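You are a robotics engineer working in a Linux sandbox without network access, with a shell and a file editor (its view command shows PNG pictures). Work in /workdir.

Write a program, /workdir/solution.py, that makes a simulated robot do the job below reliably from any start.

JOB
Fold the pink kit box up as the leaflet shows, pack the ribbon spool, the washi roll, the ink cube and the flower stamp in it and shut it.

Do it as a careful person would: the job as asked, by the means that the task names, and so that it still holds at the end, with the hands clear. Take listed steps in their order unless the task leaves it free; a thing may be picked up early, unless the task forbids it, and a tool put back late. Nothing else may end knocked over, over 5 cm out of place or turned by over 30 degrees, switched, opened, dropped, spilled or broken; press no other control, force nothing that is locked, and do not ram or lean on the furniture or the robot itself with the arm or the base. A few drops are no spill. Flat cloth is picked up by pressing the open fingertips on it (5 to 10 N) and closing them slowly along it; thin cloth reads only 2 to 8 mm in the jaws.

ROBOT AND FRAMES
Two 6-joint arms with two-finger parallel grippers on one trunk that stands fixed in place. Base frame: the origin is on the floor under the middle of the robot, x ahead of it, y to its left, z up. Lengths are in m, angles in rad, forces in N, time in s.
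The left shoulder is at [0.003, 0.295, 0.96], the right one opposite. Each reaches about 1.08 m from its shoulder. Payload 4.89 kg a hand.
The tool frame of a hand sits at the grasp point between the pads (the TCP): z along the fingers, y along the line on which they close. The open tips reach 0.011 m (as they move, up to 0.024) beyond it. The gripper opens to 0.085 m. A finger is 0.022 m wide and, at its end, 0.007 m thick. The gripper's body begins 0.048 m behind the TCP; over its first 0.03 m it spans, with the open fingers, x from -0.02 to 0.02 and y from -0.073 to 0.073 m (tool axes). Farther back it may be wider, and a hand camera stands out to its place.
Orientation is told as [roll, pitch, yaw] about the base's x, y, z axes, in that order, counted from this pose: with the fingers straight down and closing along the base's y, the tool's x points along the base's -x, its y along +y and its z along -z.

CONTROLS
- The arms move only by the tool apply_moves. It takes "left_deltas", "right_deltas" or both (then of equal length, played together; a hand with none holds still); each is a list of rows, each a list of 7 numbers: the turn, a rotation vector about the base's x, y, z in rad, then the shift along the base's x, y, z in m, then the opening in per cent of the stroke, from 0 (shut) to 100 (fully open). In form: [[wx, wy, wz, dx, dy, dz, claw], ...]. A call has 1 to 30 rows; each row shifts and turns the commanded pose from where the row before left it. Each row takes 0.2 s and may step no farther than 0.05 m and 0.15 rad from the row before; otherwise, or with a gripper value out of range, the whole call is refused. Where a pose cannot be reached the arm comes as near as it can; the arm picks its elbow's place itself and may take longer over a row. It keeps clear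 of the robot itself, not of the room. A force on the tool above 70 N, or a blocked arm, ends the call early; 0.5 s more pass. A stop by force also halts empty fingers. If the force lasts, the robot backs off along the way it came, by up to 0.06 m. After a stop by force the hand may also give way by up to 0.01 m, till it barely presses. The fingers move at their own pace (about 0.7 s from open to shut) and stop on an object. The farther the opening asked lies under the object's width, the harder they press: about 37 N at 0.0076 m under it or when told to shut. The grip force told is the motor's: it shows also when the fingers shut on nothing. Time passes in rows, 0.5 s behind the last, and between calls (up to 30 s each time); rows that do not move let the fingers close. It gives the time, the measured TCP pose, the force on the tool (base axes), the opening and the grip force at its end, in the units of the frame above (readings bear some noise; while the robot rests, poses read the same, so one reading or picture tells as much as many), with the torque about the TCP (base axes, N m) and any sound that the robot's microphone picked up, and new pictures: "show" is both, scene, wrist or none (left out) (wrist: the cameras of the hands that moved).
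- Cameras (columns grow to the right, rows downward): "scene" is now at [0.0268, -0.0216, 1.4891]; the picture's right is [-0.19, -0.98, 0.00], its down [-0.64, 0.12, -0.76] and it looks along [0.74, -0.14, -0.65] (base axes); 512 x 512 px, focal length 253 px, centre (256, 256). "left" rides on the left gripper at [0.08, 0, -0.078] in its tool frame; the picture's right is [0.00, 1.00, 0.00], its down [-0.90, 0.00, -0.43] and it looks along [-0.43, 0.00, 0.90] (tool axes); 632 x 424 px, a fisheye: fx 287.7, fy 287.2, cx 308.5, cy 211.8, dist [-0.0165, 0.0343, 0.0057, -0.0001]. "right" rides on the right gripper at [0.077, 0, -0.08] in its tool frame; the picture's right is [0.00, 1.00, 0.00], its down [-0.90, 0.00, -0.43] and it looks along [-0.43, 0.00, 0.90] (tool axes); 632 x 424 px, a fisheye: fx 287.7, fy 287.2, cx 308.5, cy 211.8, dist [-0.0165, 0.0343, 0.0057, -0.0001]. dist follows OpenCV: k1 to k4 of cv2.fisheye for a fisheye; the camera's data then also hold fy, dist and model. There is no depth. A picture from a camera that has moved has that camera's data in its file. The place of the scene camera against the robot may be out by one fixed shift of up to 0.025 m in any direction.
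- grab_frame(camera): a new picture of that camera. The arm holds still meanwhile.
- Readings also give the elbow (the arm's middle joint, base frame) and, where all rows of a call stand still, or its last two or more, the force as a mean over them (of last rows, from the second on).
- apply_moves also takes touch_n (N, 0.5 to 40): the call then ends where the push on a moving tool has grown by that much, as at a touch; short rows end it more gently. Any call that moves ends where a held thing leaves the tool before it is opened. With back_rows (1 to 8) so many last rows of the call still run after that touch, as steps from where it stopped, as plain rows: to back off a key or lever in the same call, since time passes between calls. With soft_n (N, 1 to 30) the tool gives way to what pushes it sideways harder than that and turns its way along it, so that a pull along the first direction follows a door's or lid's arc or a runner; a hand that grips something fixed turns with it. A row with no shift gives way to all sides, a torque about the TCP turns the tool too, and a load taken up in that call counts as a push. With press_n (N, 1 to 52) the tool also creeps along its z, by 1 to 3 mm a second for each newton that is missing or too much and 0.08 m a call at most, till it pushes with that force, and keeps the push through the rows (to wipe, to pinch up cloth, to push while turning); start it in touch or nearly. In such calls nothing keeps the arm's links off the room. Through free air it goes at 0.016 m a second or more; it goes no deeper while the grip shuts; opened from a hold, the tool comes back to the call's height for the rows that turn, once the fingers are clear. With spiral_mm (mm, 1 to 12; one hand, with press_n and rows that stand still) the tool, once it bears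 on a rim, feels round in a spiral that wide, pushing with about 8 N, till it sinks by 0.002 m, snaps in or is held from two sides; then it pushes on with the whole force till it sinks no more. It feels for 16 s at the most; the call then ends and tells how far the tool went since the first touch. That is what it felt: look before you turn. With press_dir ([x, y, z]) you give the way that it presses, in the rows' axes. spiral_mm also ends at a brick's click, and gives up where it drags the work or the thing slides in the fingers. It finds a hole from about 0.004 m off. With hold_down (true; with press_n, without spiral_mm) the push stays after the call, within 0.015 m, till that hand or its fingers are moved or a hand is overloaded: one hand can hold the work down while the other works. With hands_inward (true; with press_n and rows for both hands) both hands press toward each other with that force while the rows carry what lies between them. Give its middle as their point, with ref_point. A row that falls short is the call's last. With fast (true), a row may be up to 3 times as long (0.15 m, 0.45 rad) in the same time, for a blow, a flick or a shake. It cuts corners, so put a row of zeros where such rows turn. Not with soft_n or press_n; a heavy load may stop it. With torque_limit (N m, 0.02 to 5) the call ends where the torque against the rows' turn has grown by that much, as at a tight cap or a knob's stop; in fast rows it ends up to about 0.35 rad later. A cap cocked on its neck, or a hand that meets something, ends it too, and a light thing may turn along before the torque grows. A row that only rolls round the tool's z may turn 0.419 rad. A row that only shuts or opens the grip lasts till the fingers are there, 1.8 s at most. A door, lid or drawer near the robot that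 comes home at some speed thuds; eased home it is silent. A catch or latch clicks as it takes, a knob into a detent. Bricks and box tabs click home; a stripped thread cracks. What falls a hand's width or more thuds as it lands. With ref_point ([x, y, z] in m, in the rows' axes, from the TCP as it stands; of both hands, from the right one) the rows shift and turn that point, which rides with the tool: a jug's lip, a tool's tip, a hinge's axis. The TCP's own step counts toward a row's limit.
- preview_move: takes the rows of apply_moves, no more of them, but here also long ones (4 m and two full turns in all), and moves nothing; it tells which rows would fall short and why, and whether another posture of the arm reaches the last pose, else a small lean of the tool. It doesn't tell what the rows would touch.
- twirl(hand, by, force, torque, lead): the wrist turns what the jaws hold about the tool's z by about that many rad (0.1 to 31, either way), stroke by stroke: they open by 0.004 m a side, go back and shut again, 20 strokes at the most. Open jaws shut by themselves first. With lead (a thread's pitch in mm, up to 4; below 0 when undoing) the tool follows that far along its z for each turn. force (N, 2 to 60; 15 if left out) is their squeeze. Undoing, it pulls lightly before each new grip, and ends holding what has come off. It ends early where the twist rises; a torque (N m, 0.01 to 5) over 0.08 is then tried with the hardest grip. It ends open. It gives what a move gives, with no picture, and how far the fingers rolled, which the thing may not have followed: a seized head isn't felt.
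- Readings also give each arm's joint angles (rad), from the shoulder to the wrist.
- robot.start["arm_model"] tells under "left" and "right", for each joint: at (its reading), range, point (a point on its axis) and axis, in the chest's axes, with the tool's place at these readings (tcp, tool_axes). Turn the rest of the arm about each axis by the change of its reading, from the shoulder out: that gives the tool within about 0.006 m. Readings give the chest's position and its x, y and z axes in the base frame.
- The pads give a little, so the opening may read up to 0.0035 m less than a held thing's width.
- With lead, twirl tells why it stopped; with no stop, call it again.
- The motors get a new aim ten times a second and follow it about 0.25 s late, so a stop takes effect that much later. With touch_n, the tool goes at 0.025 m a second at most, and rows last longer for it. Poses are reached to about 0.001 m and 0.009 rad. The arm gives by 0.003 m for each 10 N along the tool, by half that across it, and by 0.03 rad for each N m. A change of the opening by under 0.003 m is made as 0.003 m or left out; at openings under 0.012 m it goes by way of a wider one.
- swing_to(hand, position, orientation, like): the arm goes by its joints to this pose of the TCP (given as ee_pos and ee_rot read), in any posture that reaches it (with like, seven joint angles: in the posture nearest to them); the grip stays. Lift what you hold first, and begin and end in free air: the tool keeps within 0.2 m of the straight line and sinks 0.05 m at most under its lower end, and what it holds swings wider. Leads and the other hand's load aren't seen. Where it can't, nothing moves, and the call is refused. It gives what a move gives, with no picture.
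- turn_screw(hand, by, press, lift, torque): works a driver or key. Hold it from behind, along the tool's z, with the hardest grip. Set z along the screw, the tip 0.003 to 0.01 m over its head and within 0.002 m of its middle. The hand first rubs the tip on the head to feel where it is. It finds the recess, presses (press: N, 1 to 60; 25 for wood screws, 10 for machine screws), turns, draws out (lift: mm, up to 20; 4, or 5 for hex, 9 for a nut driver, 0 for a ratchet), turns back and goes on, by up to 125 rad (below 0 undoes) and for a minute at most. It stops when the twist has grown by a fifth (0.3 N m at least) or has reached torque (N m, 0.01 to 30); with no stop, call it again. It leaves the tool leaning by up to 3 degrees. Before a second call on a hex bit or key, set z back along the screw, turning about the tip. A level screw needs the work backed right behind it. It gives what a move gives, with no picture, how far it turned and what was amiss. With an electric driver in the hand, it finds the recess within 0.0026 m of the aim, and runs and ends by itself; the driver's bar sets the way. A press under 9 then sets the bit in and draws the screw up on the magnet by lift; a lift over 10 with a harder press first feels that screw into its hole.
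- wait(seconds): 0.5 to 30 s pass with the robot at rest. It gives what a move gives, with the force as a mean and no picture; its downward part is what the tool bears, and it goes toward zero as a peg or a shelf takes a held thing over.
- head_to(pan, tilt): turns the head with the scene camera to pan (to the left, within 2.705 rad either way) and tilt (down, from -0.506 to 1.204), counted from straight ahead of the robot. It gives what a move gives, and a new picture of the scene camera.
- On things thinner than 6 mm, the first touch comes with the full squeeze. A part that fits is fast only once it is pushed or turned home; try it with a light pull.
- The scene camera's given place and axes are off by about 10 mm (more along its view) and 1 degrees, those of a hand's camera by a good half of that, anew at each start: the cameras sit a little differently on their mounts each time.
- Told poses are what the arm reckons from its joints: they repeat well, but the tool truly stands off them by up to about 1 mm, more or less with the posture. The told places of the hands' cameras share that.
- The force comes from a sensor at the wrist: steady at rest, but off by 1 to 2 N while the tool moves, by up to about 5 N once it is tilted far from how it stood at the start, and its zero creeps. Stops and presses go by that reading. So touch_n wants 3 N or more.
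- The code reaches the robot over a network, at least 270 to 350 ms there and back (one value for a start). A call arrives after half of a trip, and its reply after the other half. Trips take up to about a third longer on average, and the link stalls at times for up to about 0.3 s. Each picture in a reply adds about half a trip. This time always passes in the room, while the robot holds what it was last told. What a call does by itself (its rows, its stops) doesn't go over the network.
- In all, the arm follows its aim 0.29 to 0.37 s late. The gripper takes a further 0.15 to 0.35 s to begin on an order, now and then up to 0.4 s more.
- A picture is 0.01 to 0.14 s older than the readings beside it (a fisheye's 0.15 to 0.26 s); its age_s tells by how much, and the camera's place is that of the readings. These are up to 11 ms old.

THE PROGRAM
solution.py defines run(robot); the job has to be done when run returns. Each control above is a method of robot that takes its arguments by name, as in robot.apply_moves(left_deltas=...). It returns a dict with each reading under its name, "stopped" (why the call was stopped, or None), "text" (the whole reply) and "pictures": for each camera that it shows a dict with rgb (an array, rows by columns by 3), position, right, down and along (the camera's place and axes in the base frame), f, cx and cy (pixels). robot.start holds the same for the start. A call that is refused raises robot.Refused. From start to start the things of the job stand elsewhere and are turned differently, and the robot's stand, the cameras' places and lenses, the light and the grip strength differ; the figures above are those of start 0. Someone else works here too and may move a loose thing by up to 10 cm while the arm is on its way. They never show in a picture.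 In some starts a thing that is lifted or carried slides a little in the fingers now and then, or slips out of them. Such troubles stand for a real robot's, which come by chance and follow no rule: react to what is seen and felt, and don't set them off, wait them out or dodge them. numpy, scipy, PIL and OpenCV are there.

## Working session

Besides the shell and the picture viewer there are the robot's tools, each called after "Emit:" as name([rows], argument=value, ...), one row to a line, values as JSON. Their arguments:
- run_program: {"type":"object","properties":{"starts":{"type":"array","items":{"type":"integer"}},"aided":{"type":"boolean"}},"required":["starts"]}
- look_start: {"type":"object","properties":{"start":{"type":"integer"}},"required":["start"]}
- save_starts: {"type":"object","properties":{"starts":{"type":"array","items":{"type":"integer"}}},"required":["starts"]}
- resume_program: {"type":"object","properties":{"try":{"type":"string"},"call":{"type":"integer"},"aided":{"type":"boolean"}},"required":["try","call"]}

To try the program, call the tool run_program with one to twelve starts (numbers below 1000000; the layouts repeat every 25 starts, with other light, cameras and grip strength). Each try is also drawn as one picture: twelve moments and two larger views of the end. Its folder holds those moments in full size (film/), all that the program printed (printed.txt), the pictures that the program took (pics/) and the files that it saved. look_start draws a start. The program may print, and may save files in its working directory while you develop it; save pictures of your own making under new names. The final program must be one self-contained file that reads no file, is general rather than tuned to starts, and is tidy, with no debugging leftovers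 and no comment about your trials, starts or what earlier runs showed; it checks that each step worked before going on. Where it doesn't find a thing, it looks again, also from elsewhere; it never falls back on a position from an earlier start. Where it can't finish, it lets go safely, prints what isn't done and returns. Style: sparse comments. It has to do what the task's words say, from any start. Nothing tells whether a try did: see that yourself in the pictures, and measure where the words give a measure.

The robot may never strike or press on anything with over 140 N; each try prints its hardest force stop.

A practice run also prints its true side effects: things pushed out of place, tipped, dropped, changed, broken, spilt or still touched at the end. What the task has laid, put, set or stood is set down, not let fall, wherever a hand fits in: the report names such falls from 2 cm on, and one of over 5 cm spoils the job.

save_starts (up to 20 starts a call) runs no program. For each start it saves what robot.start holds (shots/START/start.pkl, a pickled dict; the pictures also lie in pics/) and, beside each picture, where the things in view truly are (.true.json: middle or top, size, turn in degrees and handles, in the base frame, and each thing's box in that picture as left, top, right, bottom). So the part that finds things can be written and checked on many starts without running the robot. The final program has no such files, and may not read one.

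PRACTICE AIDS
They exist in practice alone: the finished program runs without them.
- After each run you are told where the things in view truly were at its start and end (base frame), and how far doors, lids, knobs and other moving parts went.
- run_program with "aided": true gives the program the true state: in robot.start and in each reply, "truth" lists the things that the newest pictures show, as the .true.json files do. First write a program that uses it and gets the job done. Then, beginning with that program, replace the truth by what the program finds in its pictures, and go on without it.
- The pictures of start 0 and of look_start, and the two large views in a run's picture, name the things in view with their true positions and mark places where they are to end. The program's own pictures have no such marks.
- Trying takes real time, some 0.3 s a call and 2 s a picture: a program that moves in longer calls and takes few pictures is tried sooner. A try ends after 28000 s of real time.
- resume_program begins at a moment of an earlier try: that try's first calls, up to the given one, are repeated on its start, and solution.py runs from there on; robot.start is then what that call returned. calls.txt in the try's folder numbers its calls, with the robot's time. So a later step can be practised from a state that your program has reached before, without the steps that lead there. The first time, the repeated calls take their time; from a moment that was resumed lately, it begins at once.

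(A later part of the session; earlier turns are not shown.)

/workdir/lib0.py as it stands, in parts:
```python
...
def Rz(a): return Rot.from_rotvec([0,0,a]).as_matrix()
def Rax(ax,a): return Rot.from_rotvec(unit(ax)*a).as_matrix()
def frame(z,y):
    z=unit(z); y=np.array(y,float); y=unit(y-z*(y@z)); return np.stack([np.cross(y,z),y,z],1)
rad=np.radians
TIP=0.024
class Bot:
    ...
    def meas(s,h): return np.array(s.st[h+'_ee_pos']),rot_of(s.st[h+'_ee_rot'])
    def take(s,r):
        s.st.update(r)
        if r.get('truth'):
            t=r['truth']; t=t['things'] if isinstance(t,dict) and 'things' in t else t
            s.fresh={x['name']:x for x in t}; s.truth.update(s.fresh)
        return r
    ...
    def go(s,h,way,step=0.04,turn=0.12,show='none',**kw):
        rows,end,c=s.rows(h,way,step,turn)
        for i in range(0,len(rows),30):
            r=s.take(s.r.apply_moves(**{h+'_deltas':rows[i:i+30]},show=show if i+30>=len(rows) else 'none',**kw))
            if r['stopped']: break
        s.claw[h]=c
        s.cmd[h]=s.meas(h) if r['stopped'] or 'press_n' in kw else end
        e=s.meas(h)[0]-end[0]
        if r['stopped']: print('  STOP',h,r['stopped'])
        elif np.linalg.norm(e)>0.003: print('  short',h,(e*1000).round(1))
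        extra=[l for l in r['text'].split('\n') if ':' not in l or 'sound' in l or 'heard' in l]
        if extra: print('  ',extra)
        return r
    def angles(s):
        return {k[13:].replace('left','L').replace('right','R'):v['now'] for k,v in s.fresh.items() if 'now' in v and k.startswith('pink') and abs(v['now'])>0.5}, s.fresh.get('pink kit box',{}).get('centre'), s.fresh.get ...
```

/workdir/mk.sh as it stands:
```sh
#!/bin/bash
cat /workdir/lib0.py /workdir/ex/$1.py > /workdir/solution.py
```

```bash
cd /workdir; head -60 runs/005_start10/printed.txt | cut -c1-300; ls -la --time-style=full-iso runs/005_start10/pics/*.png runs/005_start10/*.* | awk '{print $7,$9}' | cut -c1-8,19- | tr '\n' ' '; python3 -c "
from PIL import Image
import glob
f=sorted(glob.glob('runs/005_start10/pics/*left.png'));g=sorted(glob.glob('runs/005_start10/pics/*scene.png'))
W=Image.new('RGB',(632*2+424,424))
W.paste(Image.open(f[1]),(0,0));W.paste(Image.open(f[2]),(632,0));W.paste(Image.open(g[2]).crop((150,180,362,392)).resize((424,424)),(1264,0));W.save('v.png')"
```

```text
above t 3.8 tip [ 19.7 -19.8  12.5] F [-0.2, 0.7, 0.3] other [0.0, 0.2, -0.3] ({}, [0.774, -0.039, 0.741], 6.0, 0)
  short right [-0.3 -0.1 -3.8]
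hold t 5.0 tip [ 19.6 -20.    8.2] F [-0.1, 0.6, 0.3] other [0.0, -0.1, -0.5] ({}, [0.774, -0.039, 0.741], 6.0, 0)
time: 5.0
left_ee_pos: [0.5596, 0.0326, 1.0796]
left_ee_rot: [0.0, 0.0, 0.0]
left_wrist_force: [0.0, -0.1, -0.5]
left_torque: [0.01, 0.01, 0.0]
left_gripper_width: 0.0851
left_finger_force: 0.1
left_joint angles: [0.447, 0.307, 0.0, 1.375, 1.682, 1.571, 0.447]
left_elbow: [0.1732, 0.3581, 1.3651]
right_ee_pos: [0.7948, -0.0686, 0.7691]
right_ee_rot: [0.503, -0.098, 0.107]
right_wrist_force: [-0.1, 0.6, 0.3]
right_still pressing with: 10
right_torque: [-0.09, -0.01, 0.01]
right_gripper_width: 0.0
right_finger_force: 34.4
right_joint angles: [0.134, 0.939, 0.0, 1.295, 2.347, 1.072, 0.033]
right_elbow: [0.3989, -0.367, 1.211]
right joints allow a turn about the tool's z of: [2.967, -2.967]
chest position: [0.0, -0.0, 0.9601]
chest axes: [[1.0, 0.0, 0.0], [0.0, 1.0, 0.0], [0.0, 0.0, 1.0]]
head pan, tilt: [-0.045, 0.55]
down t 9.5 tip [-144.9   19.9    6.2] F [0.8, -0.3, -0.6] other [-3.0, 0.3, 10.9] ({}, [0.774, -0.039, 0.741], 6.0, 0)
  STOP left stopped in row 18 (left hand): the force on the tool changed by as much as was asked; the commanded pose now lies on the row's line, as far along as the tool got
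touch t 14.3 tip [-144.8   20.     0. ] F [0.0, 0.0, -0.2] other [-1.9, 0.0, 10.1] ({}, [0.774, -0.039, 0.741], 6.0, 0)
time: 14.3
left_ee_pos: [0.6279, -0.0343, 0.764]
left_ee_rot: [-0.002, -0.004, 1.674]
left_wrist_force: [0.0, 0.0, -0.2]
left_torque: [0.01, -0.01, 0.04]
left_gripper_width: 0.0
left_finger_force: 33.4
left_joint angles: [0.49, 0.817, 0.0, 1.431, 2.246, 1.574, 2.164]
left_elbow: [0.33, 0.268, 1.251]
right_ee_pos: [0.7948, -0.0686, 0.7656]
right_ee_rot: [0.506, -0.098, 0.106]
right_wrist_force: [-1.9, 0.0, 10.1]
right_still pressing with: 10
right_torque: [-0.04, 0.16, 0.04]
right_gripper_width: 0.0
right_finger_force: 33.6
right_joint angles: [0.133, 0.946, 0.0, 1.295, 2.353, 1.068, 0.03]
right_elbow: [0.401, -0.367, 1.208]
left joints allow a turn about the tool's z of: [5.236, -0.873]
chest position: [-0.0003, -0.0, 0.9601]
chest axes: [[1.0, 0.0, 0.0003], [0.0, 1.0, 0.0], [-0.0003, 0.0, 1.0]]
head pan, tilt: [-0.045, 0.55]
stopped in row 18 (left hand): the force on the tool changed by as much as was asked; the commanded pose now lies on the row's line, as far along as the tool got
up t 15.5 tip [-145.3   19.7    1.4] F [-0.2, -0.1, -0.4] other [-2.2, -0.2, 10.5] ({}, [0.774, -0.039, 0.741], 6.0, 0)
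  STOP left stopped in row 23 (left hand): the force on the tool changed by as much as was asked; the commanded pose now lies on the row's line, as far along as the tool got
edge t 21.1 tip [-134.2   20.2    1.8] F [-0.2, -0.1, 2.3] other [-1.9, 0.3, 10.0] ({}, [0.774, -0.039, 0.741], 6.0, 0)
lift5 t 22.4 tip [-134.4   20.2    4.4] F [0.2, 0.1, -0.3] other [-1.8, 0.9, 9.6] ({}, [0.774, -0.039, 0.741], 6.0, 0)
lift10 t 24.2 tip [-133.6   19.9    8.2] F [-0.1, 0.0, -0.5] other [-1.7, 0.2, 10.0] ({}, [0.774, -0.039, 0.741], 6.0, 0)
lift20 t 26.4 tip [-131.3   19.9   15.8] F [-0.3, -0.1, -0.4] other [-1.7, 0.2, 9.9] ({}, [0.774, -0.039, 0.741], 6.0, 0)
lift30 t 28.0 tip [-128.    19.7   16.5] F [-0.2, -0.2, -0.6] other [-2.0, 0.1, 9.9] ({}, [0.774, -0.039, 0.741], 6.0, 0)
lift45 t 30.5 tip [-120.1   19.6   24.3] F [-0.3, -0.2, -0.5] other [-1.7, 0.3, 10.1] ({}, [0.774, -0.039, 0.741], 6.0, 0)
lift60 t 33.0 tip [-110.6   20.    29. ] F [-0.4, -0.1, -0.4] other [-1.8, 0.2, 9.9] ({}, [0.774, -0.039, 0.741], 6.0, 0)
00:00:00 runs/005_start10/calls.txt 00:00:00 runs/005_start10/film.png 00:00:00 runs/005_start10/pics/000_left.png 00:00:00 runs/005_start10/pics/000_right.png 00:00:00 runs/005_start10/pics/000_scene.png 00:00:00 runs/005_start10/pics/003_left.png 00:00:00 runs/005_start10/pics/003_scene.png 00:00:00 runs/005_start10/pics/009_left.png 00:00:00 runs/005_start10/pics/009_scene.png 00:00:00 runs/005_start10/pics/010_left.png 00:00:00 runs/005_start10/pics/010_scene.png 00:00:00 runs/005_start10/pics/011_left.png 00:00:00 runs/005_start10/pics/011_scene.png 00:00:00 runs/005_start10/pics/012_left.png 00:00:00 runs/005_start10/pics/012_scene.png 00:00:00 runs/005_start10/pics/013_left.png 00:00:00 runs/005_start10/pics/013_scene.png 00:00:00 runs/005_start10/pics/014_left.png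 00:00:00 runs/005_start10/pics/014_scene.png 00:00:00 runs/005_start10/pics/015_scene.png 00:00:00 runs/005_start10/pics/016_left.png 00:00:00 runs/005_start10/pics/016_scene.png 00:00:00 runs/005_start10/pics/017_scene.png 00:00:00 runs/005_start10/pics/018_left.png 00:00:00 runs/005_start10/pics/018_scene.png 00:00:00 runs/005_start10/pics/019_scene.png 00:00:00 runs/005_start10/pics/020_left.png 00:00:00 runs/005_start10/pics/020_scene.png 00:00:00 runs/005_start10/pics/021_scene.png 00:00:00 runs/005_start10/pics/022_left.png 00:00:00 runs/005_start10/pics/022_scene.png 00:00:00 runs/005_start10/pics/025_left.png 00:00:00 runs/005_start10/pics/028_left.png 16:21:54 runs/005_start10/printed.txt 16:17:23 runs/005_start10/solution.py 
```

View /workdir/v.png

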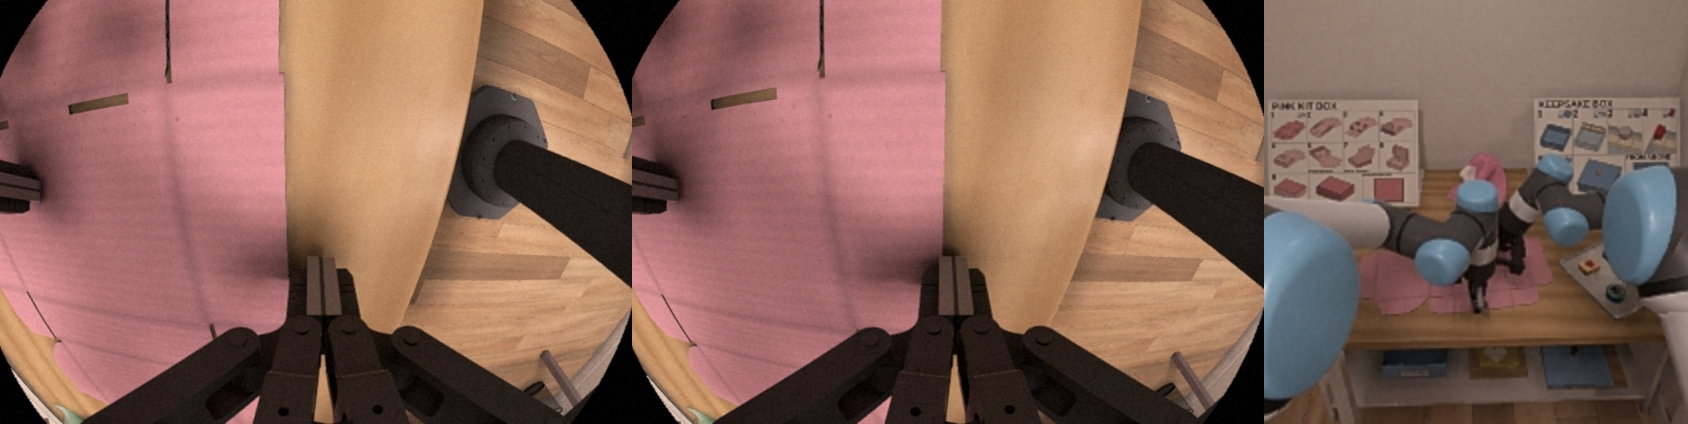

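```bash
cd /workdir; sed -i "s/extra=\[l for l in r\['text'\].split('\\\\n') if ':' not in l or 'sound' in l or 'heard' in l\]/extra=[l for l in r['text'].split('\\\\n') if (':' not in l or 'sound' in l or 'heard' in l) and l!=r['stopped']]/; s/print('  STOP',h,r\['stopped'\])/print('  STOP',h,r['stopped'][:60])/" lib0.py; cat > ex/e2.py <<'E'
def run(robot):
    b=Bot(robot)
    B=b.truth['pink kit box']; c=np.array(B['centre'][:2]+[0.74]); Q=Rz(rad(B['yaw']))
    V={6:0,-8:1,-16:2,-15:3}[round(B['yaw'])]
    def pose(tip,z,y,off=(0,0,TIP)):
        R=Q@frame(z,y); return c+Q@np.array(tip)/1000-R@np.array(off),R
    off=(0,0,TIP)
    def rep(tag,h):
        p,R=b.meas(h); print(tag,'t',b.st['time'],'pt',(Q.T@(p+R@np.array(off)-c)*1000).round(1),'F',b.st[h+'_wrist_force'],b.angles()[0])
    zr=[0.1,0.55,-1]
    b.go('right',[pose([20,-20,100],zr,[0,1,0])+(0,),pose([20,-20,8],zr,[0,1,0])])
    r=b.go('right',[b.cmd['right']],press_n=15,hold_down=True,press_dir=[0,0,-1])
    cl=0
    if V==0: zl=[0,0,-1]; yl=[-1,0,0]; off=(0,-0.007,TIP)
    if V==1: zl=[0,0,-1]; yl=[0,1,0]; off=(-0.011,0,TIP)
    if V==2: zl=[-0.12,0,-1]; yl=[0,1,0]; off=(-0.011,0,TIP)
    if V==3: zl=[0.1,0,-1]; yl=[-1,0,0]; off=(0,0.0425,0.011); cl=100
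    P=lambda x,z:pose([x,20,z],zl,yl,off)
    b.go('left',[P(-135,150)+(cl,),P(-135,4)]); rep('down','left')
    r=b.go('left',[P(-135,-4)],step=0.0007,touch_n=3); rep('touch','left')
    p,R=b.meas('left'); z0=(p+R@np.array(off)-c)[2]*1000+0.2
    for x in (-130.5,-129.3,-128.3):
        b.go('left',[P(x,z0)],step=0.003); rep('in','left')
    x0=-128.3
    for a in (4,10,20,35):
        b.go('left',[P(x0+48*(1-np.cos(rad(a)))+0.3,z0+48*np.sin(rad(a))*(1 if a<25 else 0.8))],step=0.002,show='wrist' if a>5 else 'none'); rep('lift%d'%a,'left')
    b.take(robot.grab_frame(camera='right'))
    if V==0:
        b.go('right',[pose([20,-20,100],zr,[0,1,0])])
        b.go('left',[pose([-100,20,150],[0,0,-1],[-1,0,0])])
        for ya in (0,90):
            b.go('left',[pose([-100,40,150],[0,0,-1],Rz(rad(-ya))@[-1,0,0])])
            b.go('right',[pose([-100,-50,150],Rax([1,0,0],rad(65))@[0,0,-1],[1,0,0])+(100,)],show='wrist'); print(b.st['text'])
E
./mk.sh e2
```

```text
(no output)
```

Emit:
run_program(starts=[10,12,9,20], aided=true)

```text
start 10: the program ran to its end; ended at 38 s after 18 calls; force stops 0; side effects: none; picture: runs/006_start10/film.png
truly, at the start (base frame, m): pink kit box middle [0.774, -0.039, 0.741], turned 6.0 degrees; ribbon spool middle [0.708, -0.409, 0.754], turned 121.0 degrees; pink kit box inside top [0.774, -0.038, 0.743], turned 6.0 degrees; washi roll middle [0.672, -0.342, 0.752], turned 121.0 degrees; ink cube middle [0.784, -0.368, 0.754], turned 116.0 degrees; flower stamp middle [0.749, -0.303, 0.754], turned 116.0 degrees; goods tray middle [0.728, -0.355, 0.746], turned 118.0 degrees; pink kit box left back ear middle [0.66, 0.04, 0.741], turned to 0.0 degrees (shut 90.0, open 0.0); pink kit box left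 side middle [0.669, -0.05, 0.741], turned to -0.0 degrees (shut 90.0, open 0.0); pink kit box left lid wing middle [0.662, 0.129, 0.741], turned to 0.0 degrees (shut 90.0, open 0.0); pink kit box back wall middle [0.765, 0.051, 0.741], turned to -0.0 degrees (shut 90.0, open 0.0); pink kit box left front ear middle [0.678, -0.142, 0.741], turned to -0.0 degrees (shut 90.0, open 0.0); pink kit box lid middle [0.757, 0.136, 0.741], turned to -0.0 degrees (shut 90.0, open 0.0); pink kit box inner wall middle [0.788, -0.184, 0.741], turned to 0.0 degrees (shut 90.0, open 0.0); pink kit box lid flap middle [0.749, 0.216, 0.741], turned to 0.0 degrees (shut 90.0, open 0.0); pink kit box front wall middle [0.783, -0.13, 0.741], turned to -0.0 degrees (shut 90.0, open 0.0)
truly, at the end (base frame, m): pink kit box middle [0.774, -0.039, 0.741], turned 6.0 degrees; ribbon spool middle [0.708, -0.409, 0.754], turned 121.0 degrees; pink kit box inside top [0.774, -0.038, 0.743], turned 6.0 degrees; washi roll middle [0.672, -0.342, 0.752], turned 121.0 degrees; ink cube middle [0.784, -0.368, 0.754], turned 116.0 degrees; flower stamp middle [0.749, -0.303, 0.754], turned 116.0 degrees; pink kit box left front ear middle [0.678, -0.142, 0.742], turned to 0.0 degrees (shut 90.0, open 0.0); pink kit box left side middle [0.669, -0.05, 0.742], turned to 1.0 degrees (shut 90.0, open 0.0); pink kit box left back ear middle [0.66, 0.04, 0.742], turned to 0.0 degrees (shut 90.0, open 0.0); pink kit box front wall middle [0.783, -0.13, 0.742], turned to 0.0 degrees (shut 90.0, open 0.0); pink kit box wall top middle [0.786, -0.157, 0.742], turned to -0.0 degrees (shut 90.0, open 0.0); pink kit box inner wall middle [0.789, -0.184, 0.742], turned to -0.0 degrees (shut 90.0, open 0.0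); pink kit box back wall middle [0.765, 0.051, 0.742], turned to 0.0 degrees (shut 90.0, open 0.0); pink kit box left lid wing middle [0.662, 0.129, 0.742], turned to 0.0 degrees (shut 90.0, open 0.0); pink kit box lid middle [0.757, 0.136, 0.742], turned to -0.0 degrees (shut 90.0, open 0.0); pink kit box right front ear middle [0.888, -0.121, 0.742], turned to 0.0 degrees (shut 90.0, open 0.0)
truly, parts that move: pink kit box left back ear turns from 90 (shut) to 0 (open) degrees: 0 at the start, 0 to 0 on the way, 0 at the end; pink kit box left side turns from 90 (shut) to 0 (open) degrees: -0 at the start, -0 to 1 on the way, 1 at the end; pink kit box left lid wing turns from 90 (shut) to 0 (open) degrees: 0 at the start, 0 to 0 on the way, 0 at the end; pink kit box back wall turns from 90 (shut) to 0 (open) degrees: -0 at the start, -0 to -0 on the way, 0 at the end; pink kit box left front ear turns from 90 (shut) to 0 (open) degrees: -0 at the start, -0 to -0 on the way, 0 at the end; pink kit box lid turns from 90 (shut) to 0 (open) degrees: -0 at the start, -0 to -0 on the way, -0 at the end; pink kit box inner wall turns from 90 (shut) to 0 (open) degrees: 0 at the start, 0 to 0 on the way, -0 at the end; pink kit box lid flap turns from 90 (shut) to 0 (open) degrees: 0 at the start, 0 to 0 on the way, 0 at the end
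short right [ 0.1 -0.1 -3.2]
down t 9.7 pt [-135.1   19.2    4.7] F [0.1, -0.3, -0.2] {}
  STOP left stopped in row 10 (left hand): the force on the tool changed
touch t 12.6 pt [-1.355e+02  1.950e+01 -1.000e-01] F [-0.4, 0.0, 0.1] {}
in t 14.0 pt [-130.2   19.6    0. ] F [-0.4, 0.3, -0.3] {}
in t 15.1 pt [-128.9   20.2   -0.2] F [-0.4, 0.2, -0.1] {}
in t 16.2 pt [-128.2   20.2    0.2] F [-0.6, -0.3, -0.1] {}
lift4 t 17.6 pt [-127.4   20.     3.8] F [-0.2, -0.1, -0.7] {'L side': 1.0}
lift10 t 19.1 pt [-127.    19.8    8.2] F [0.0, 0.2, -0.6] {'L side': 1.0}
lift20 t 21.2 pt [-124.5   19.2   16.7] F [-0.2, 0.4, -0.7] {'L side': 1.0}
lift35 t 23.3 pt [-118.9   19.2   21.5] F [-0.2, 0.1, -0.6] {'L side': 1.0}
  short right [ 0.1  0.1 -8.1]
  short right [ 0.9 -0.4 -8.1]
time: 32.4
left_ee_pos: [0.6709, -0.01, 0.9133]
left_ee_rot: [0.0, 0.005, 1.674]
left_wrist_force: [0.3, -0.4, -0.3]
left_torque: [0.05, 0.05, 0.0]
left_gripper_width: 0.0
left_finger_force: 34.3
left_joint angles: [0.431, 0.677, 0.0, 1.248, 1.929, 1.567, 2.107]
left_elbow: [0.2991, 0.3019, 1.2909]
right_ee_pos: [0.6829, -0.1212, 0.892]
right_ee_rot: [0.003, 1.129, -1.464]
right_wrist_force: [-0.2, 1.5, -0.6]
right_torque: [0.01, 0.02, 0.0]
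right_gripper_width: 0.0851
right_finger_force: 0.1
right_joint angles: [-0.082, 0.648, 0.0, 1.672, 1.946, 0.476, 1.154]
right_elbow: [0.316, -0.434, 1.2992]
right joints allow a turn about the tool's z of: [1.92, -4.189]
chest position: [0.0, -0.0, 0.9601]
chest axes: [[1.0, -0.0001, -0.0001], [0.0001, 1.0, 0.0], [0.0001, 0.0, 1.0]]
head pan, tilt: [-0.045, 0.55]
  short right [ 0.4 -0.1 -8.2]
time: 37.5
left_ee_pos: [0.6709, -0.0101, 0.9137]
left_ee_rot: [0.007, 0.003, 0.11]
left_wrist_force: [0.1, 0.0, -0.7]
left_mean force: [0.04, -0.02, -0.55]
left_torque: [0.03, 0.01, 0.01]
left_gripper_width: 0.0
left_finger_force: 34.1
left_joint angles: [0.435, 0.682, 0.0, 1.236, 1.913, 1.574, 0.545]
left_elbow: [0.3001, 0.3009, 1.29]
right_ee_pos: [0.6824, -0.1209, 0.8919]
right_ee_rot: [0.004, 1.131, -1.461]
right_wrist_force: [-0.2, 1.6, -0.9]
right_mean force: [-0.28, 1.37, -0.69]
right_torque: [0.03, 0.02, -0.01]
right_gripper_width: 0.0851
right_finger_force: 0.0
right_joint angles: [-0.082, 0.648, 0.0, 1.672, 1.944, 0.476, 1.152]
right_elbow: [0.316, -0.434, 1.2992]
right joints allow a turn about the tool's z of: [1.92, -4.189]
chest position: [0.0, -0.0, 0.9601]
chest axes: [[1.0, 0.0, 0.0], [0.0, 1.0, 0.0], [0.0, 0.0, 1.0]]
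head pan, tilt: [-0.045, 0.55]

start 12: the program ran to its end; ended at 23 s after 12 calls; force stops 0; side effects: kit box is still touched; picture: runs/006_start12/film.png
truly, at the start (base frame, m): pink kit box middle [0.76, -0.028, 0.741], turned -8.0 degrees; ribbon spool middle [0.84, -0.351, 0.754], turned -171.0 degrees; pink kit box inside top [0.76, -0.027, 0.743], turned -8.0 degrees; washi roll middle [0.764, -0.359, 0.752], turned -171.0 degrees; ink cube middle [0.83, -0.266, 0.754], turned -176.0 degrees; flower stamp middle [0.757, -0.274, 0.754], turned -176.0 degrees; pink kit box left back ear middle [0.668, 0.075, 0.741], turned to 0.0 degrees (shut 90.0, open 0.0); pink kit box left lid wing middle [0.69, 0.162, 0.741], turned to 0.0 degrees (shut 90.0, open 0.0); pink kit box left side middle [0.655, -0.014, 0.741], turned to -0.0 degrees (shut 90.0, open 0.0); pink kit box back wall middle [0.772, 0.062, 0.741], turned to -0.0 degrees (shut 90.0, open 0.0); pink kit box lid middle [0.784, 0.146, 0.741], turned to -0.0 degrees (shut 90.0, open 0.0); pink kit box left front ear middle [0.643, -0.106, 0.741], turned to -0.0 degrees (shut 90.0, open 0.0); pink kit box lid flap middle [0.795, 0.226, 0.741], turned to 0.0 degrees (shut 90.0, open 0.0); pink kit box inner wall middle [0.74, -0.172, 0.741], turned to 0.0 degrees (shut 90.0, open 0.0); pink kit box wall top middle [0.744, -0.146, 0.741], turned to -0.0 degrees (shut 90.0, open 0.0); goods tray middle [0.797, -0.312, 0.746], turned -174.0 degrees
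truly, at the end (base frame, m): pink kit box middle [0.761, -0.028, 0.741], turned -8.0 degrees; ribbon spool middle [0.84, -0.351, 0.754], turned -171.0 degrees; pink kit box inside top [0.761, -0.027, 0.743], turned -8.0 degrees; washi roll middle [0.764, -0.359, 0.752], turned -171.0 degrees; ink cube middle [0.83, -0.266, 0.754], turned -176.0 degrees; flower stamp middle [0.757, -0.274, 0.754], turned -176.0 degrees; pink kit box left side middle [0.656, -0.014, 0.742], turned to 1.2 degrees (shut 90.0, open 0.0); pink kit box front wall middle [0.748, -0.118, 0.741], turned to 0.0 degrees (shut 90.0, open 0.0); pink kit box left back ear middle [0.668, 0.075, 0.742], turned to 0.0 degrees (shut 90.0, open 0.0); pink kit box wall top middle [0.745, -0.145, 0.742], turned to -0.0 degrees (shut 90.0, open 0.0); pink kit box right side middle [0.865, -0.043, 0.741], turned to 0.0 degrees (shut 90.0, open 0.0); pink kit box right front ear middle [0.853, -0.134, 0.742], turned to 0.0 degrees (shut 90.0, open 0.0); pink kit box inner wall middle [0.741, -0.172, 0.742], turned to -0.0 degrees (shut 90.0, open 0.0); pink kit box left front ear middle [0.644, -0.106, 0.742], turned to 0.0 degrees (shut 90.0, open 0.0); pink kit box back wall middle [0.773, 0.062, 0.741], turned to 0.0 degrees (shut 90.0, open 0.0); pink kit box right back ear middle [0.877, 0.047, 0.741], turned to 0.0 degrees (shut 90.0, open 0.0)
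truly, parts that move: pink kit box left back ear turns from 90 (shut) to 0 (open) degrees: 0 at the start, 0 to 0 on the way, 0 at the end; pink kit box left lid wing turns from 90 (shut) to 0 (open) degrees: 0 at the start, 0 to 0 on the way, 0 at the end; pink kit box left side turns from 90 (shut) to 0 (open) degrees: -0 at the start, -0 to 2.6 on the way, 1.2 at the end; pink kit box back wall turns from 90 (shut) to 0 (open) degrees: -0 at the start, -0 to -0 on the way, 0 at the end; pink kit box lid turns from 90 (shut) to 0 (open) degrees: -0 at the start, -0 to -0 on the way, -0 at the end; pink kit box left front ear turns from 90 (shut) to 0 (open) degrees: -0 at the start, -0 to -0 on the way, 0 at the end; pink kit box lid flap turns from 90 (shut) to 0 (open) degrees: 0 at the start, 0 to 0 on the way, 0 at the end; pink kit box inner wall turns from 90 (shut) to 0 (open) degrees: 0 at the start, 0 to 0 on the way, -0 at the end
  short right [-0.8  0.3 -2.9]
down t 7.8 pt [-135.5   19.6    4.3] F [0.3, 0.1, 0.5] {}
  STOP left stopped in row 9 (left hand): the force on the tool changed 
touch t 10.5 pt [-135.6   19.8    0.6] F [-0.1, -0.3, 0.0] {}
in t 12.0 pt [-130.3   19.5    0.9] F [-0.6, 0.4, 0.4] {}
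in t 13.2 pt [-129.2   20.4    0.8] F [-0.7, 0.4, 0.1] {}
in t 14.5 pt [-129.    20.5    0.9] F [-2.5, 0.9, 0.0] {}
lift4 t 16.0 pt [-128.3   20.5    3.4] F [-2.8, 0.8, -0.9] {'L side': 2.6}
lift10 t 17.7 pt [-127.    20.3    9.5] F [0.0, -0.3, -0.3] {'L side': 1.2}
lift20 t 19.9 pt [-125.    20.3   16.8] F [-0.9, 0.0, -0.4] {'L side': 1.2}
lift35 t 22.1 pt [-119.2   20.    22.9] F [0.1, -0.2, -0.1] {'L side': 1.2}

start 9: the program ran to its end; ended at 22 s after 12 calls; force stops 0; side effects: kit box is still touched; picture: runs/006_start9/film.png
truly, at the start (base frame, m): pink kit box middle [0.721, -0.096, 0.741], turned -16.0 degrees; ribbon spool middle [0.916, -0.493, 0.754], turned 177.0 degrees; pink kit box inside top [0.721, -0.095, 0.743], turned -16.0 degrees; washi roll middle [0.841, -0.486, 0.752], turned 177.0 degrees; ink cube middle [0.925, -0.407, 0.754], turned 172.0 degrees; flower stamp middle [0.851, -0.4, 0.754], turned 172.0 degrees; pink kit box left back ear middle [0.643, 0.019, 0.741], turned to 0.0 degrees (shut 90.0, open 0.0); pink kit box left side middle [0.619, -0.068, 0.741], turned to -0.0 degrees (shut 90.0, open 0.0); pink kit box left lid wing middle [0.677, 0.102, 0.741], turned to 0.0 degrees (shut 90.0, open 0.0); pink kit box back wall middle [0.745, -0.009, 0.741], turned to -0.0 degrees (shut 90.0, open 0.0); pink kit box left front ear middle [0.594, -0.157, 0.741], turned to -0.0 degrees (shut 90.0, open 0.0); pink kit box lid middle [0.768, 0.074, 0.741], turned to -0.0 degrees (shut 90.0, open 0.0); pink kit box lid flap middle [0.79, 0.152, 0.741], turned to 0.0 degrees (shut 90.0, open 0.0); pink kit box inner wall middle [0.682, -0.236, 0.741], turned to 0.0 degrees (shut 90.0, open 0.0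); pink kit box front wall middle [0.697, -0.184, 0.741], turned to -0.0 degrees (shut 90.0, open 0.0); pink kit box wall top middle [0.689, -0.21, 0.741], turned to -0.0 degrees (shut 90.0, open 0.0)
truly, at the end (base frame, m): pink kit box middle [0.722, -0.096, 0.741], turned -16.0 degrees; ribbon spool middle [0.916, -0.493, 0.754], turned 177.0 degrees; pink kit box inside top [0.722, -0.095, 0.743], turned -16.0 degrees; ink cube middle [0.925, -0.407, 0.754], turned 172.0 degrees; flower stamp middle [0.851, -0.4, 0.754], turned 172.0 degrees; pink kit box left side middle [0.62, -0.068, 0.742], turned to 0.3 degrees (shut 90.0, open 0.0); pink kit box front wall middle [0.697, -0.184, 0.741], turned to 0.0 degrees (shut 90.0, open 0.0); pink kit box left back ear middle [0.644, 0.019, 0.742], turned to 0.0 degrees (shut 90.0, open 0.0); pink kit box wall top middle [0.69, -0.21, 0.742], turned to -0.0 degrees (shut 90.0, open 0.0); pink kit box right side middle [0.823, -0.125, 0.741], turned to 0.0 degrees (shut 90.0, open 0.0); pink kit box inner wall middle [0.682, -0.236, 0.742], turned to -0.0 degrees (shut 90.0, open 0.0); pink kit box left front ear middle [0.595, -0.157, 0.742], turned to 0.0 degrees (shut 90.0, open 0.0); pink kit box back wall middle [0.746, -0.009, 0.741], turned to 0.0 degrees (shut 90.0, open 0.0); pink kit box right back ear middle [0.847, -0.038, 0.741], turned to 0.0 degrees (shut 90.0, open 0.0); pink kit box left lid wing middle [0.679, 0.102, 0.742], turned to -0.0 degrees (shut 90.0, open 0.0); pink kit box lid middle [0.769, 0.074, 0.741], turned to -0.0 degrees (shut 90.0, open 0.0)
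truly, parts that move: pink kit box left back ear turns from 90 (shut) to 0 (open) degrees: 0 at the start, 0 to 0 on the way, 0 at the end; pink kit box left side turns from 90 (shut) to 0 (open) degrees: -0 at the start, -0 to 3 on the way, 0.3 at the end; pink kit box left lid wing turns from 90 (shut) to 0 (open) degrees: 0 at the start, 0 to 0 on the way, -0 at the end; pink kit box back wall turns from 90 (shut) to 0 (open) degrees: -0 at the start, -0 to -0 on the way, 0 at the end; pink kit box left front ear turns from 90 (shut) to 0 (open) degrees: -0 at the start, -0 to -0 on the way, 0 at the end; pink kit box lid turns from 90 (shut) to 0 (open) degrees: -0 at the start, -0 to -0 on the way, -0 at the end; pink kit box lid flap turns from 90 (shut) to 0 (open) degrees: 0 at the start, 0 to 0 on the way, 0 at the end; pink kit box inner wall turns from 90 (shut) to 0 (open) degrees: 0 at the start, 0 to 0 on the way, -0 at the end
down t 7.5 pt [-135.6   19.6    4.1] F [0.0, -0.6, 0.1] {}
  STOP left stopped in row 10 (left hand): the force on the tool changed
touch t 10.4 pt [-1.351e+02  1.950e+01  1.000e-01] F [0.0, -0.7, 0.2] {}
in t 11.8 pt [-130.4   20.3   -0.3] F [-0.6, -0.5, 0.4] {}
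in t 13.0 pt [-130.    20.4    0. ] F [-2.4, 0.1, -0.2] {}
in t 14.2 pt [-1.293e+02  2.070e+01  1.000e-01] F [-5.0, 1.1, 0.4] {}
lift4 t 15.6 pt [-129.    20.6    2.5] F [-5.1, 1.1, -1.4] {'L side': 3.0}
lift10 t 17.2 pt [-127.2   20.1    8.2] F [0.6, -0.7, -0.4] {}
lift20 t 19.3 pt [-124.8   20.7   16.1] F [-0.5, -0.6, -0.6] {}
lift35 t 21.6 pt [-119.6   20.3   21.9] F [-0.2, -0.3, -0.5] {}

start 20: the program ran to its end; ended at 25 s after 12 calls; force stops 0; side effects: kit box is still touched; picture: runs/006_start20/film.png
truly, at the start (base frame, m): pink kit box middle [0.817, -0.006, 0.741], turned -15.0 degrees; ribbon spool middle [0.902, -0.388, 0.754], turned -133.0 degrees; pink kit box inside top [0.817, -0.004, 0.743], turned -15.0 degrees; washi roll middle [0.847, -0.441, 0.752], turned -133.0 degrees; ink cube middle [0.842, -0.326, 0.754], turned -139.0 degrees; flower stamp middle [0.789, -0.377, 0.754], turned -139.0 degrees; pink kit box left side middle [0.715, 0.022, 0.741], turned to -0.0 degrees (shut 90.0, open 0.0); pink kit box left back ear middle [0.739, 0.109, 0.741], turned to 0.0 degrees (shut 90.0, open 0.0); pink kit box left front ear middle [0.691, -0.067, 0.741], turned to -0.0 degrees (shut 90.0, open 0.0); pink kit box left lid wing middle [0.773, 0.192, 0.741], turned to 0.0 degrees (shut 90.0, open 0.0); pink kit box back wall middle [0.841, 0.082, 0.741], turned to -0.0 degrees (shut 90.0, open 0.0); pink kit box front wall middle [0.793, -0.094, 0.741], turned to -0.0 degrees (shut 90.0, open 0.0); pink kit box wall top middle [0.786, -0.12, 0.741], turned to -0.0 degrees (shut 90.0, open 0.0); pink kit box inner wall middle [0.778, -0.146, 0.741], turned to 0.0 degrees (shut 90.0, open 0.0); pink kit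 box lid middle [0.863, 0.164, 0.741], turned to -0.0 degrees (shut 90.0, open 0.0)
truly, at the end (base frame, m): pink kit box middle [0.817, -0.006, 0.741], turned -15.0 degrees; pink kit box inside top [0.818, -0.004, 0.743], turned -15.0 degrees; pink kit box left side middle [0.715, 0.022, 0.742], turned to 0.3 degrees (shut 90.0, open 0.0); pink kit box front wall middle [0.793, -0.093, 0.741], turned to 0.0 degrees (shut 90.0, open 0.0); pink kit box left back ear middle [0.739, 0.109, 0.742], turned to 0.0 degrees (shut 90.0, open 0.0); pink kit box wall top middle [0.786, -0.12, 0.742], turned to -0.0 degrees (shut 90.0, open 0.0); pink kit box right side middle [0.919, -0.034, 0.741], turned to 0.0 degrees (shut 90.0, open 0.0); pink kit box back wall middle [0.841, 0.082, 0.741], turned to 0.0 degrees (shut 90.0, open 0.0); pink kit box inner wall middle [0.779, -0.146, 0.742], turned to -0.0 degrees (shut 90.0, open 0.0); pink kit box left front ear middle [0.691, -0.067, 0.742], turned to 0.0 degrees (shut 90.0, open 0.0); pink kit box right back ear middle [0.943, 0.053, 0.741], turned to 0.0 degrees (shut 90.0, open 0.0); pink kit box left lid wing middle [0.773, 0.192, 0.742], turned to -0.0 degrees (shut 90.0, open 0.0); pink kit box lid middle [0.864, 0.164, 0.741], turned to -0.0 degrees (shut 90.0, open 0.0); pink kit box right lid wing middle [0.956, 0.142, 0.741], turned to 0.0 degrees (shut 90.0, open 0.0); pink kit box lid flap middle [0.885, 0.242, 0.741], turned to -0.0 degrees (shut 90.0, open 0.0); pink baby t-shirt middle [1.141, -0.012, 0.77], its own corners (two of the hem, then the upper outer ends) [[1.081, -0.048, 0.742], [1.122, -0.027, 0.741], [1.217, -0.062, 0.744], [1.098, 0.079, 0.741]], the middle of its top edge [1.216, 0.032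, 0.749], 24% lying open
truly, parts that move: pink kit box left side turns from 90 (shut) to 0 (open) degrees: -0 at the start, -0 to 3.3 on the way, 0.3 at the end; pink kit box left back ear turns from 90 (shut) to 0 (open) degrees: 0 at the start, 0 to 0 on the way, 0 at the end; pink kit box left front ear turns from 90 (shut) to 0 (open) degrees: -0 at the start, -0 to -0 on the way, 0 at the end; pink kit box left lid wing turns from 90 (shut) to 0 (open) degrees: 0 at the start, 0 to 0 on the way, -0 at the end; pink kit box back wall turns from 90 (shut) to 0 (open) degrees: -0 at the start, -0 to -0 on the way, 0 at the end; pink kit box front wall turns from 90 (shut) to 0 (open) degrees: -0 at the start, -0 to -0 on the way, 0 at the end; pink kit box wall top turns from 90 (shut) to 0 (open) degrees: -0 at the start, -0 to -0 on the way, -0 at the end; pink kit box inner wall turns from 90 (shut) to 0 (open) degrees: 0 at the start, 0 to 0 on the way, -0 at the end
  short right [ 0.1 -0.3 -3.6]
down t 9.5 pt [-134.9   19.8    4.4] F [0.1, -0.4, 0.2] {}
  STOP left stopped in row 10 (left hand): the force on the tool changed
touch t 12.5 pt [-134.9   19.6    0.5] F [0.2, -0.7, 0.1] {}
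in t 14.0 pt [-130.1   20.1    0.5] F [0.1, -0.5, 0.5] {}
in t 15.2 pt [-129.5   20.2    0.9] F [-0.5, -0.4, 0.2] {}
in t 16.5 pt [-128.6   20.1    0.7] F [-3.3, 0.1, 1.2] {}
lift4 t 18.0 pt [-128.4   20.3    3.1] F [-2.1, 0.1, -1.4] {'L side': 3.3}
lift10 t 19.6 pt [-127.    20.3    9. ] F [-0.4, -0.9, -0.4] {}
lift20 t 21.9 pt [-124.8   19.5   17.2] F [0.2, -0.4, -0.1] {}
lift35 t 24.1 pt [-119.4   20.3   22.4] F [0.2, -0.5, -0.3] {}
```

```bash
cd /workdir; ls -la --time-style=full-iso runs/*/solution.py runs/*/printed.txt | awk '{print $7,$9}' | cut -c1-8,19-
```

```text
16:12:43 runs/003_start10/printed.txt
16:11:48 runs/003_start10/solution.py
16:14:48 runs/004_start10/printed.txt
16:14:04 runs/004_start10/solution.py
16:21:54 runs/005_start10/printed.txt
16:17:23 runs/005_start10/solution.py
16:26:02 runs/006_start10/printed.txt
16:24:08 runs/006_start10/solution.py
16:25:16 runs/006_start12/printed.txt
16:24:04 runs/006_start12/solution.py
16:25:18 runs/006_start20/printed.txt
16:24:06 runs/006_start20/solution.py
16:25:16 runs/006_start9/printed.txt
16:24:06 runs/006_start9/solution.py
```

```bash
cd /workdir; ls runs/006_start10/pics/ | tr '\n' ' '; python3 -c "
from PIL import Image
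import glob
f=sorted(glob.glob('runs/006_start10/pics/*right.png'))
W=Image.new('RGB',(948*2,636))
for i in (0,1): W.paste(Image.open(f[-2+i]).resize((948,636),Image.LANCZOS).point(lambda v:255*(v/255)**0.6),(948*i,0))
W.save('v.png')"
cat >> lib0.py <<'E'
import builtins
_log=open('log.txt','w')
def print(*a,**k):
    builtins.print(*a,**k,file=_log); _log.flush()
np.set_printoptions(suppress=True)
E
cat > ex/e3.py <<'E'
def run(robot):
    b=Bot(robot)
    B=b.truth['pink kit box']; c=np.array(B['centre'][:2]+[0.74]); Q=Rz(rad(B['yaw']))
    V={6:0,-8:1,-16:2,-15:3}[round(B['yaw'])]
    def pose(tip,z,y,off=(0,0,TIP)):
        R=Q@frame(z,y); return c+Q@np.array(tip)/1000-R@np.array(off),R
    off=(0,0,TIP)
    def rep(tag,h):
        p,R=b.meas(h); print(tag,'t',b.st['time'],'pt',(Q.T@(p+R@np.array(off)-c)*1000).round(1),'F',(Q.T@b.st[h+'_wrist_force']).round(1),b.angles()[0])
    zr=[0.1,0.55,-1]
    b.go('right',[pose([20,-20,100],zr,[0,1,0])+(0,),pose([20,-20,8],zr,[0,1,0])])
    r=b.go('right',[b.cmd['right']],press_n=30,hold_down=True,press_dir=[0,0,-1])
    cl=0
    if V in (0,1): zl=[-0.12,0,-1]; yl=[0,1,0]; off=(-0.011,0,TIP)
    if V in (2,3): zl=[0.1,0,-1]; yl=[-1,0,0]; off=(0,0.0425,0.011); cl=100
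    P=lambda x,z:pose([x,20,z],zl,yl,off)
    b.go('left',[P(-135,150)+(cl,),P(-135,3)]); rep('down','left')
    r=b.go('left',[P(-135,-4)],step=0.0007,touch_n=3); rep('touch','left')
    p,R=b.meas('left'); z0=(p+R@np.array(off)-c)[2]*1000
    x0=-126.5 if V in (0,2) else -125
    b.go('left',[P(x0,z0)],step=0.002); rep('in','left')
    for a in (3,6,10,15,22,30):
        b.go('left',[P(x0+48*(1-np.cos(rad(a))),z0+48*np.sin(rad(a)))],step=0.002,show='wrist'); rep('lift%d'%a,'left')
E
./mk.sh e3
```

```text
000_left.json 000_left.png 000_right.json 000_right.png 000_scene.json 000_scene.png 012_left.json 012_left.png 013_left.json 013_left.png 014_left.json 014_left.png 016_right.json 016_right.png 021_right.json 021_right.png 024_right.json 024_right.png 
```

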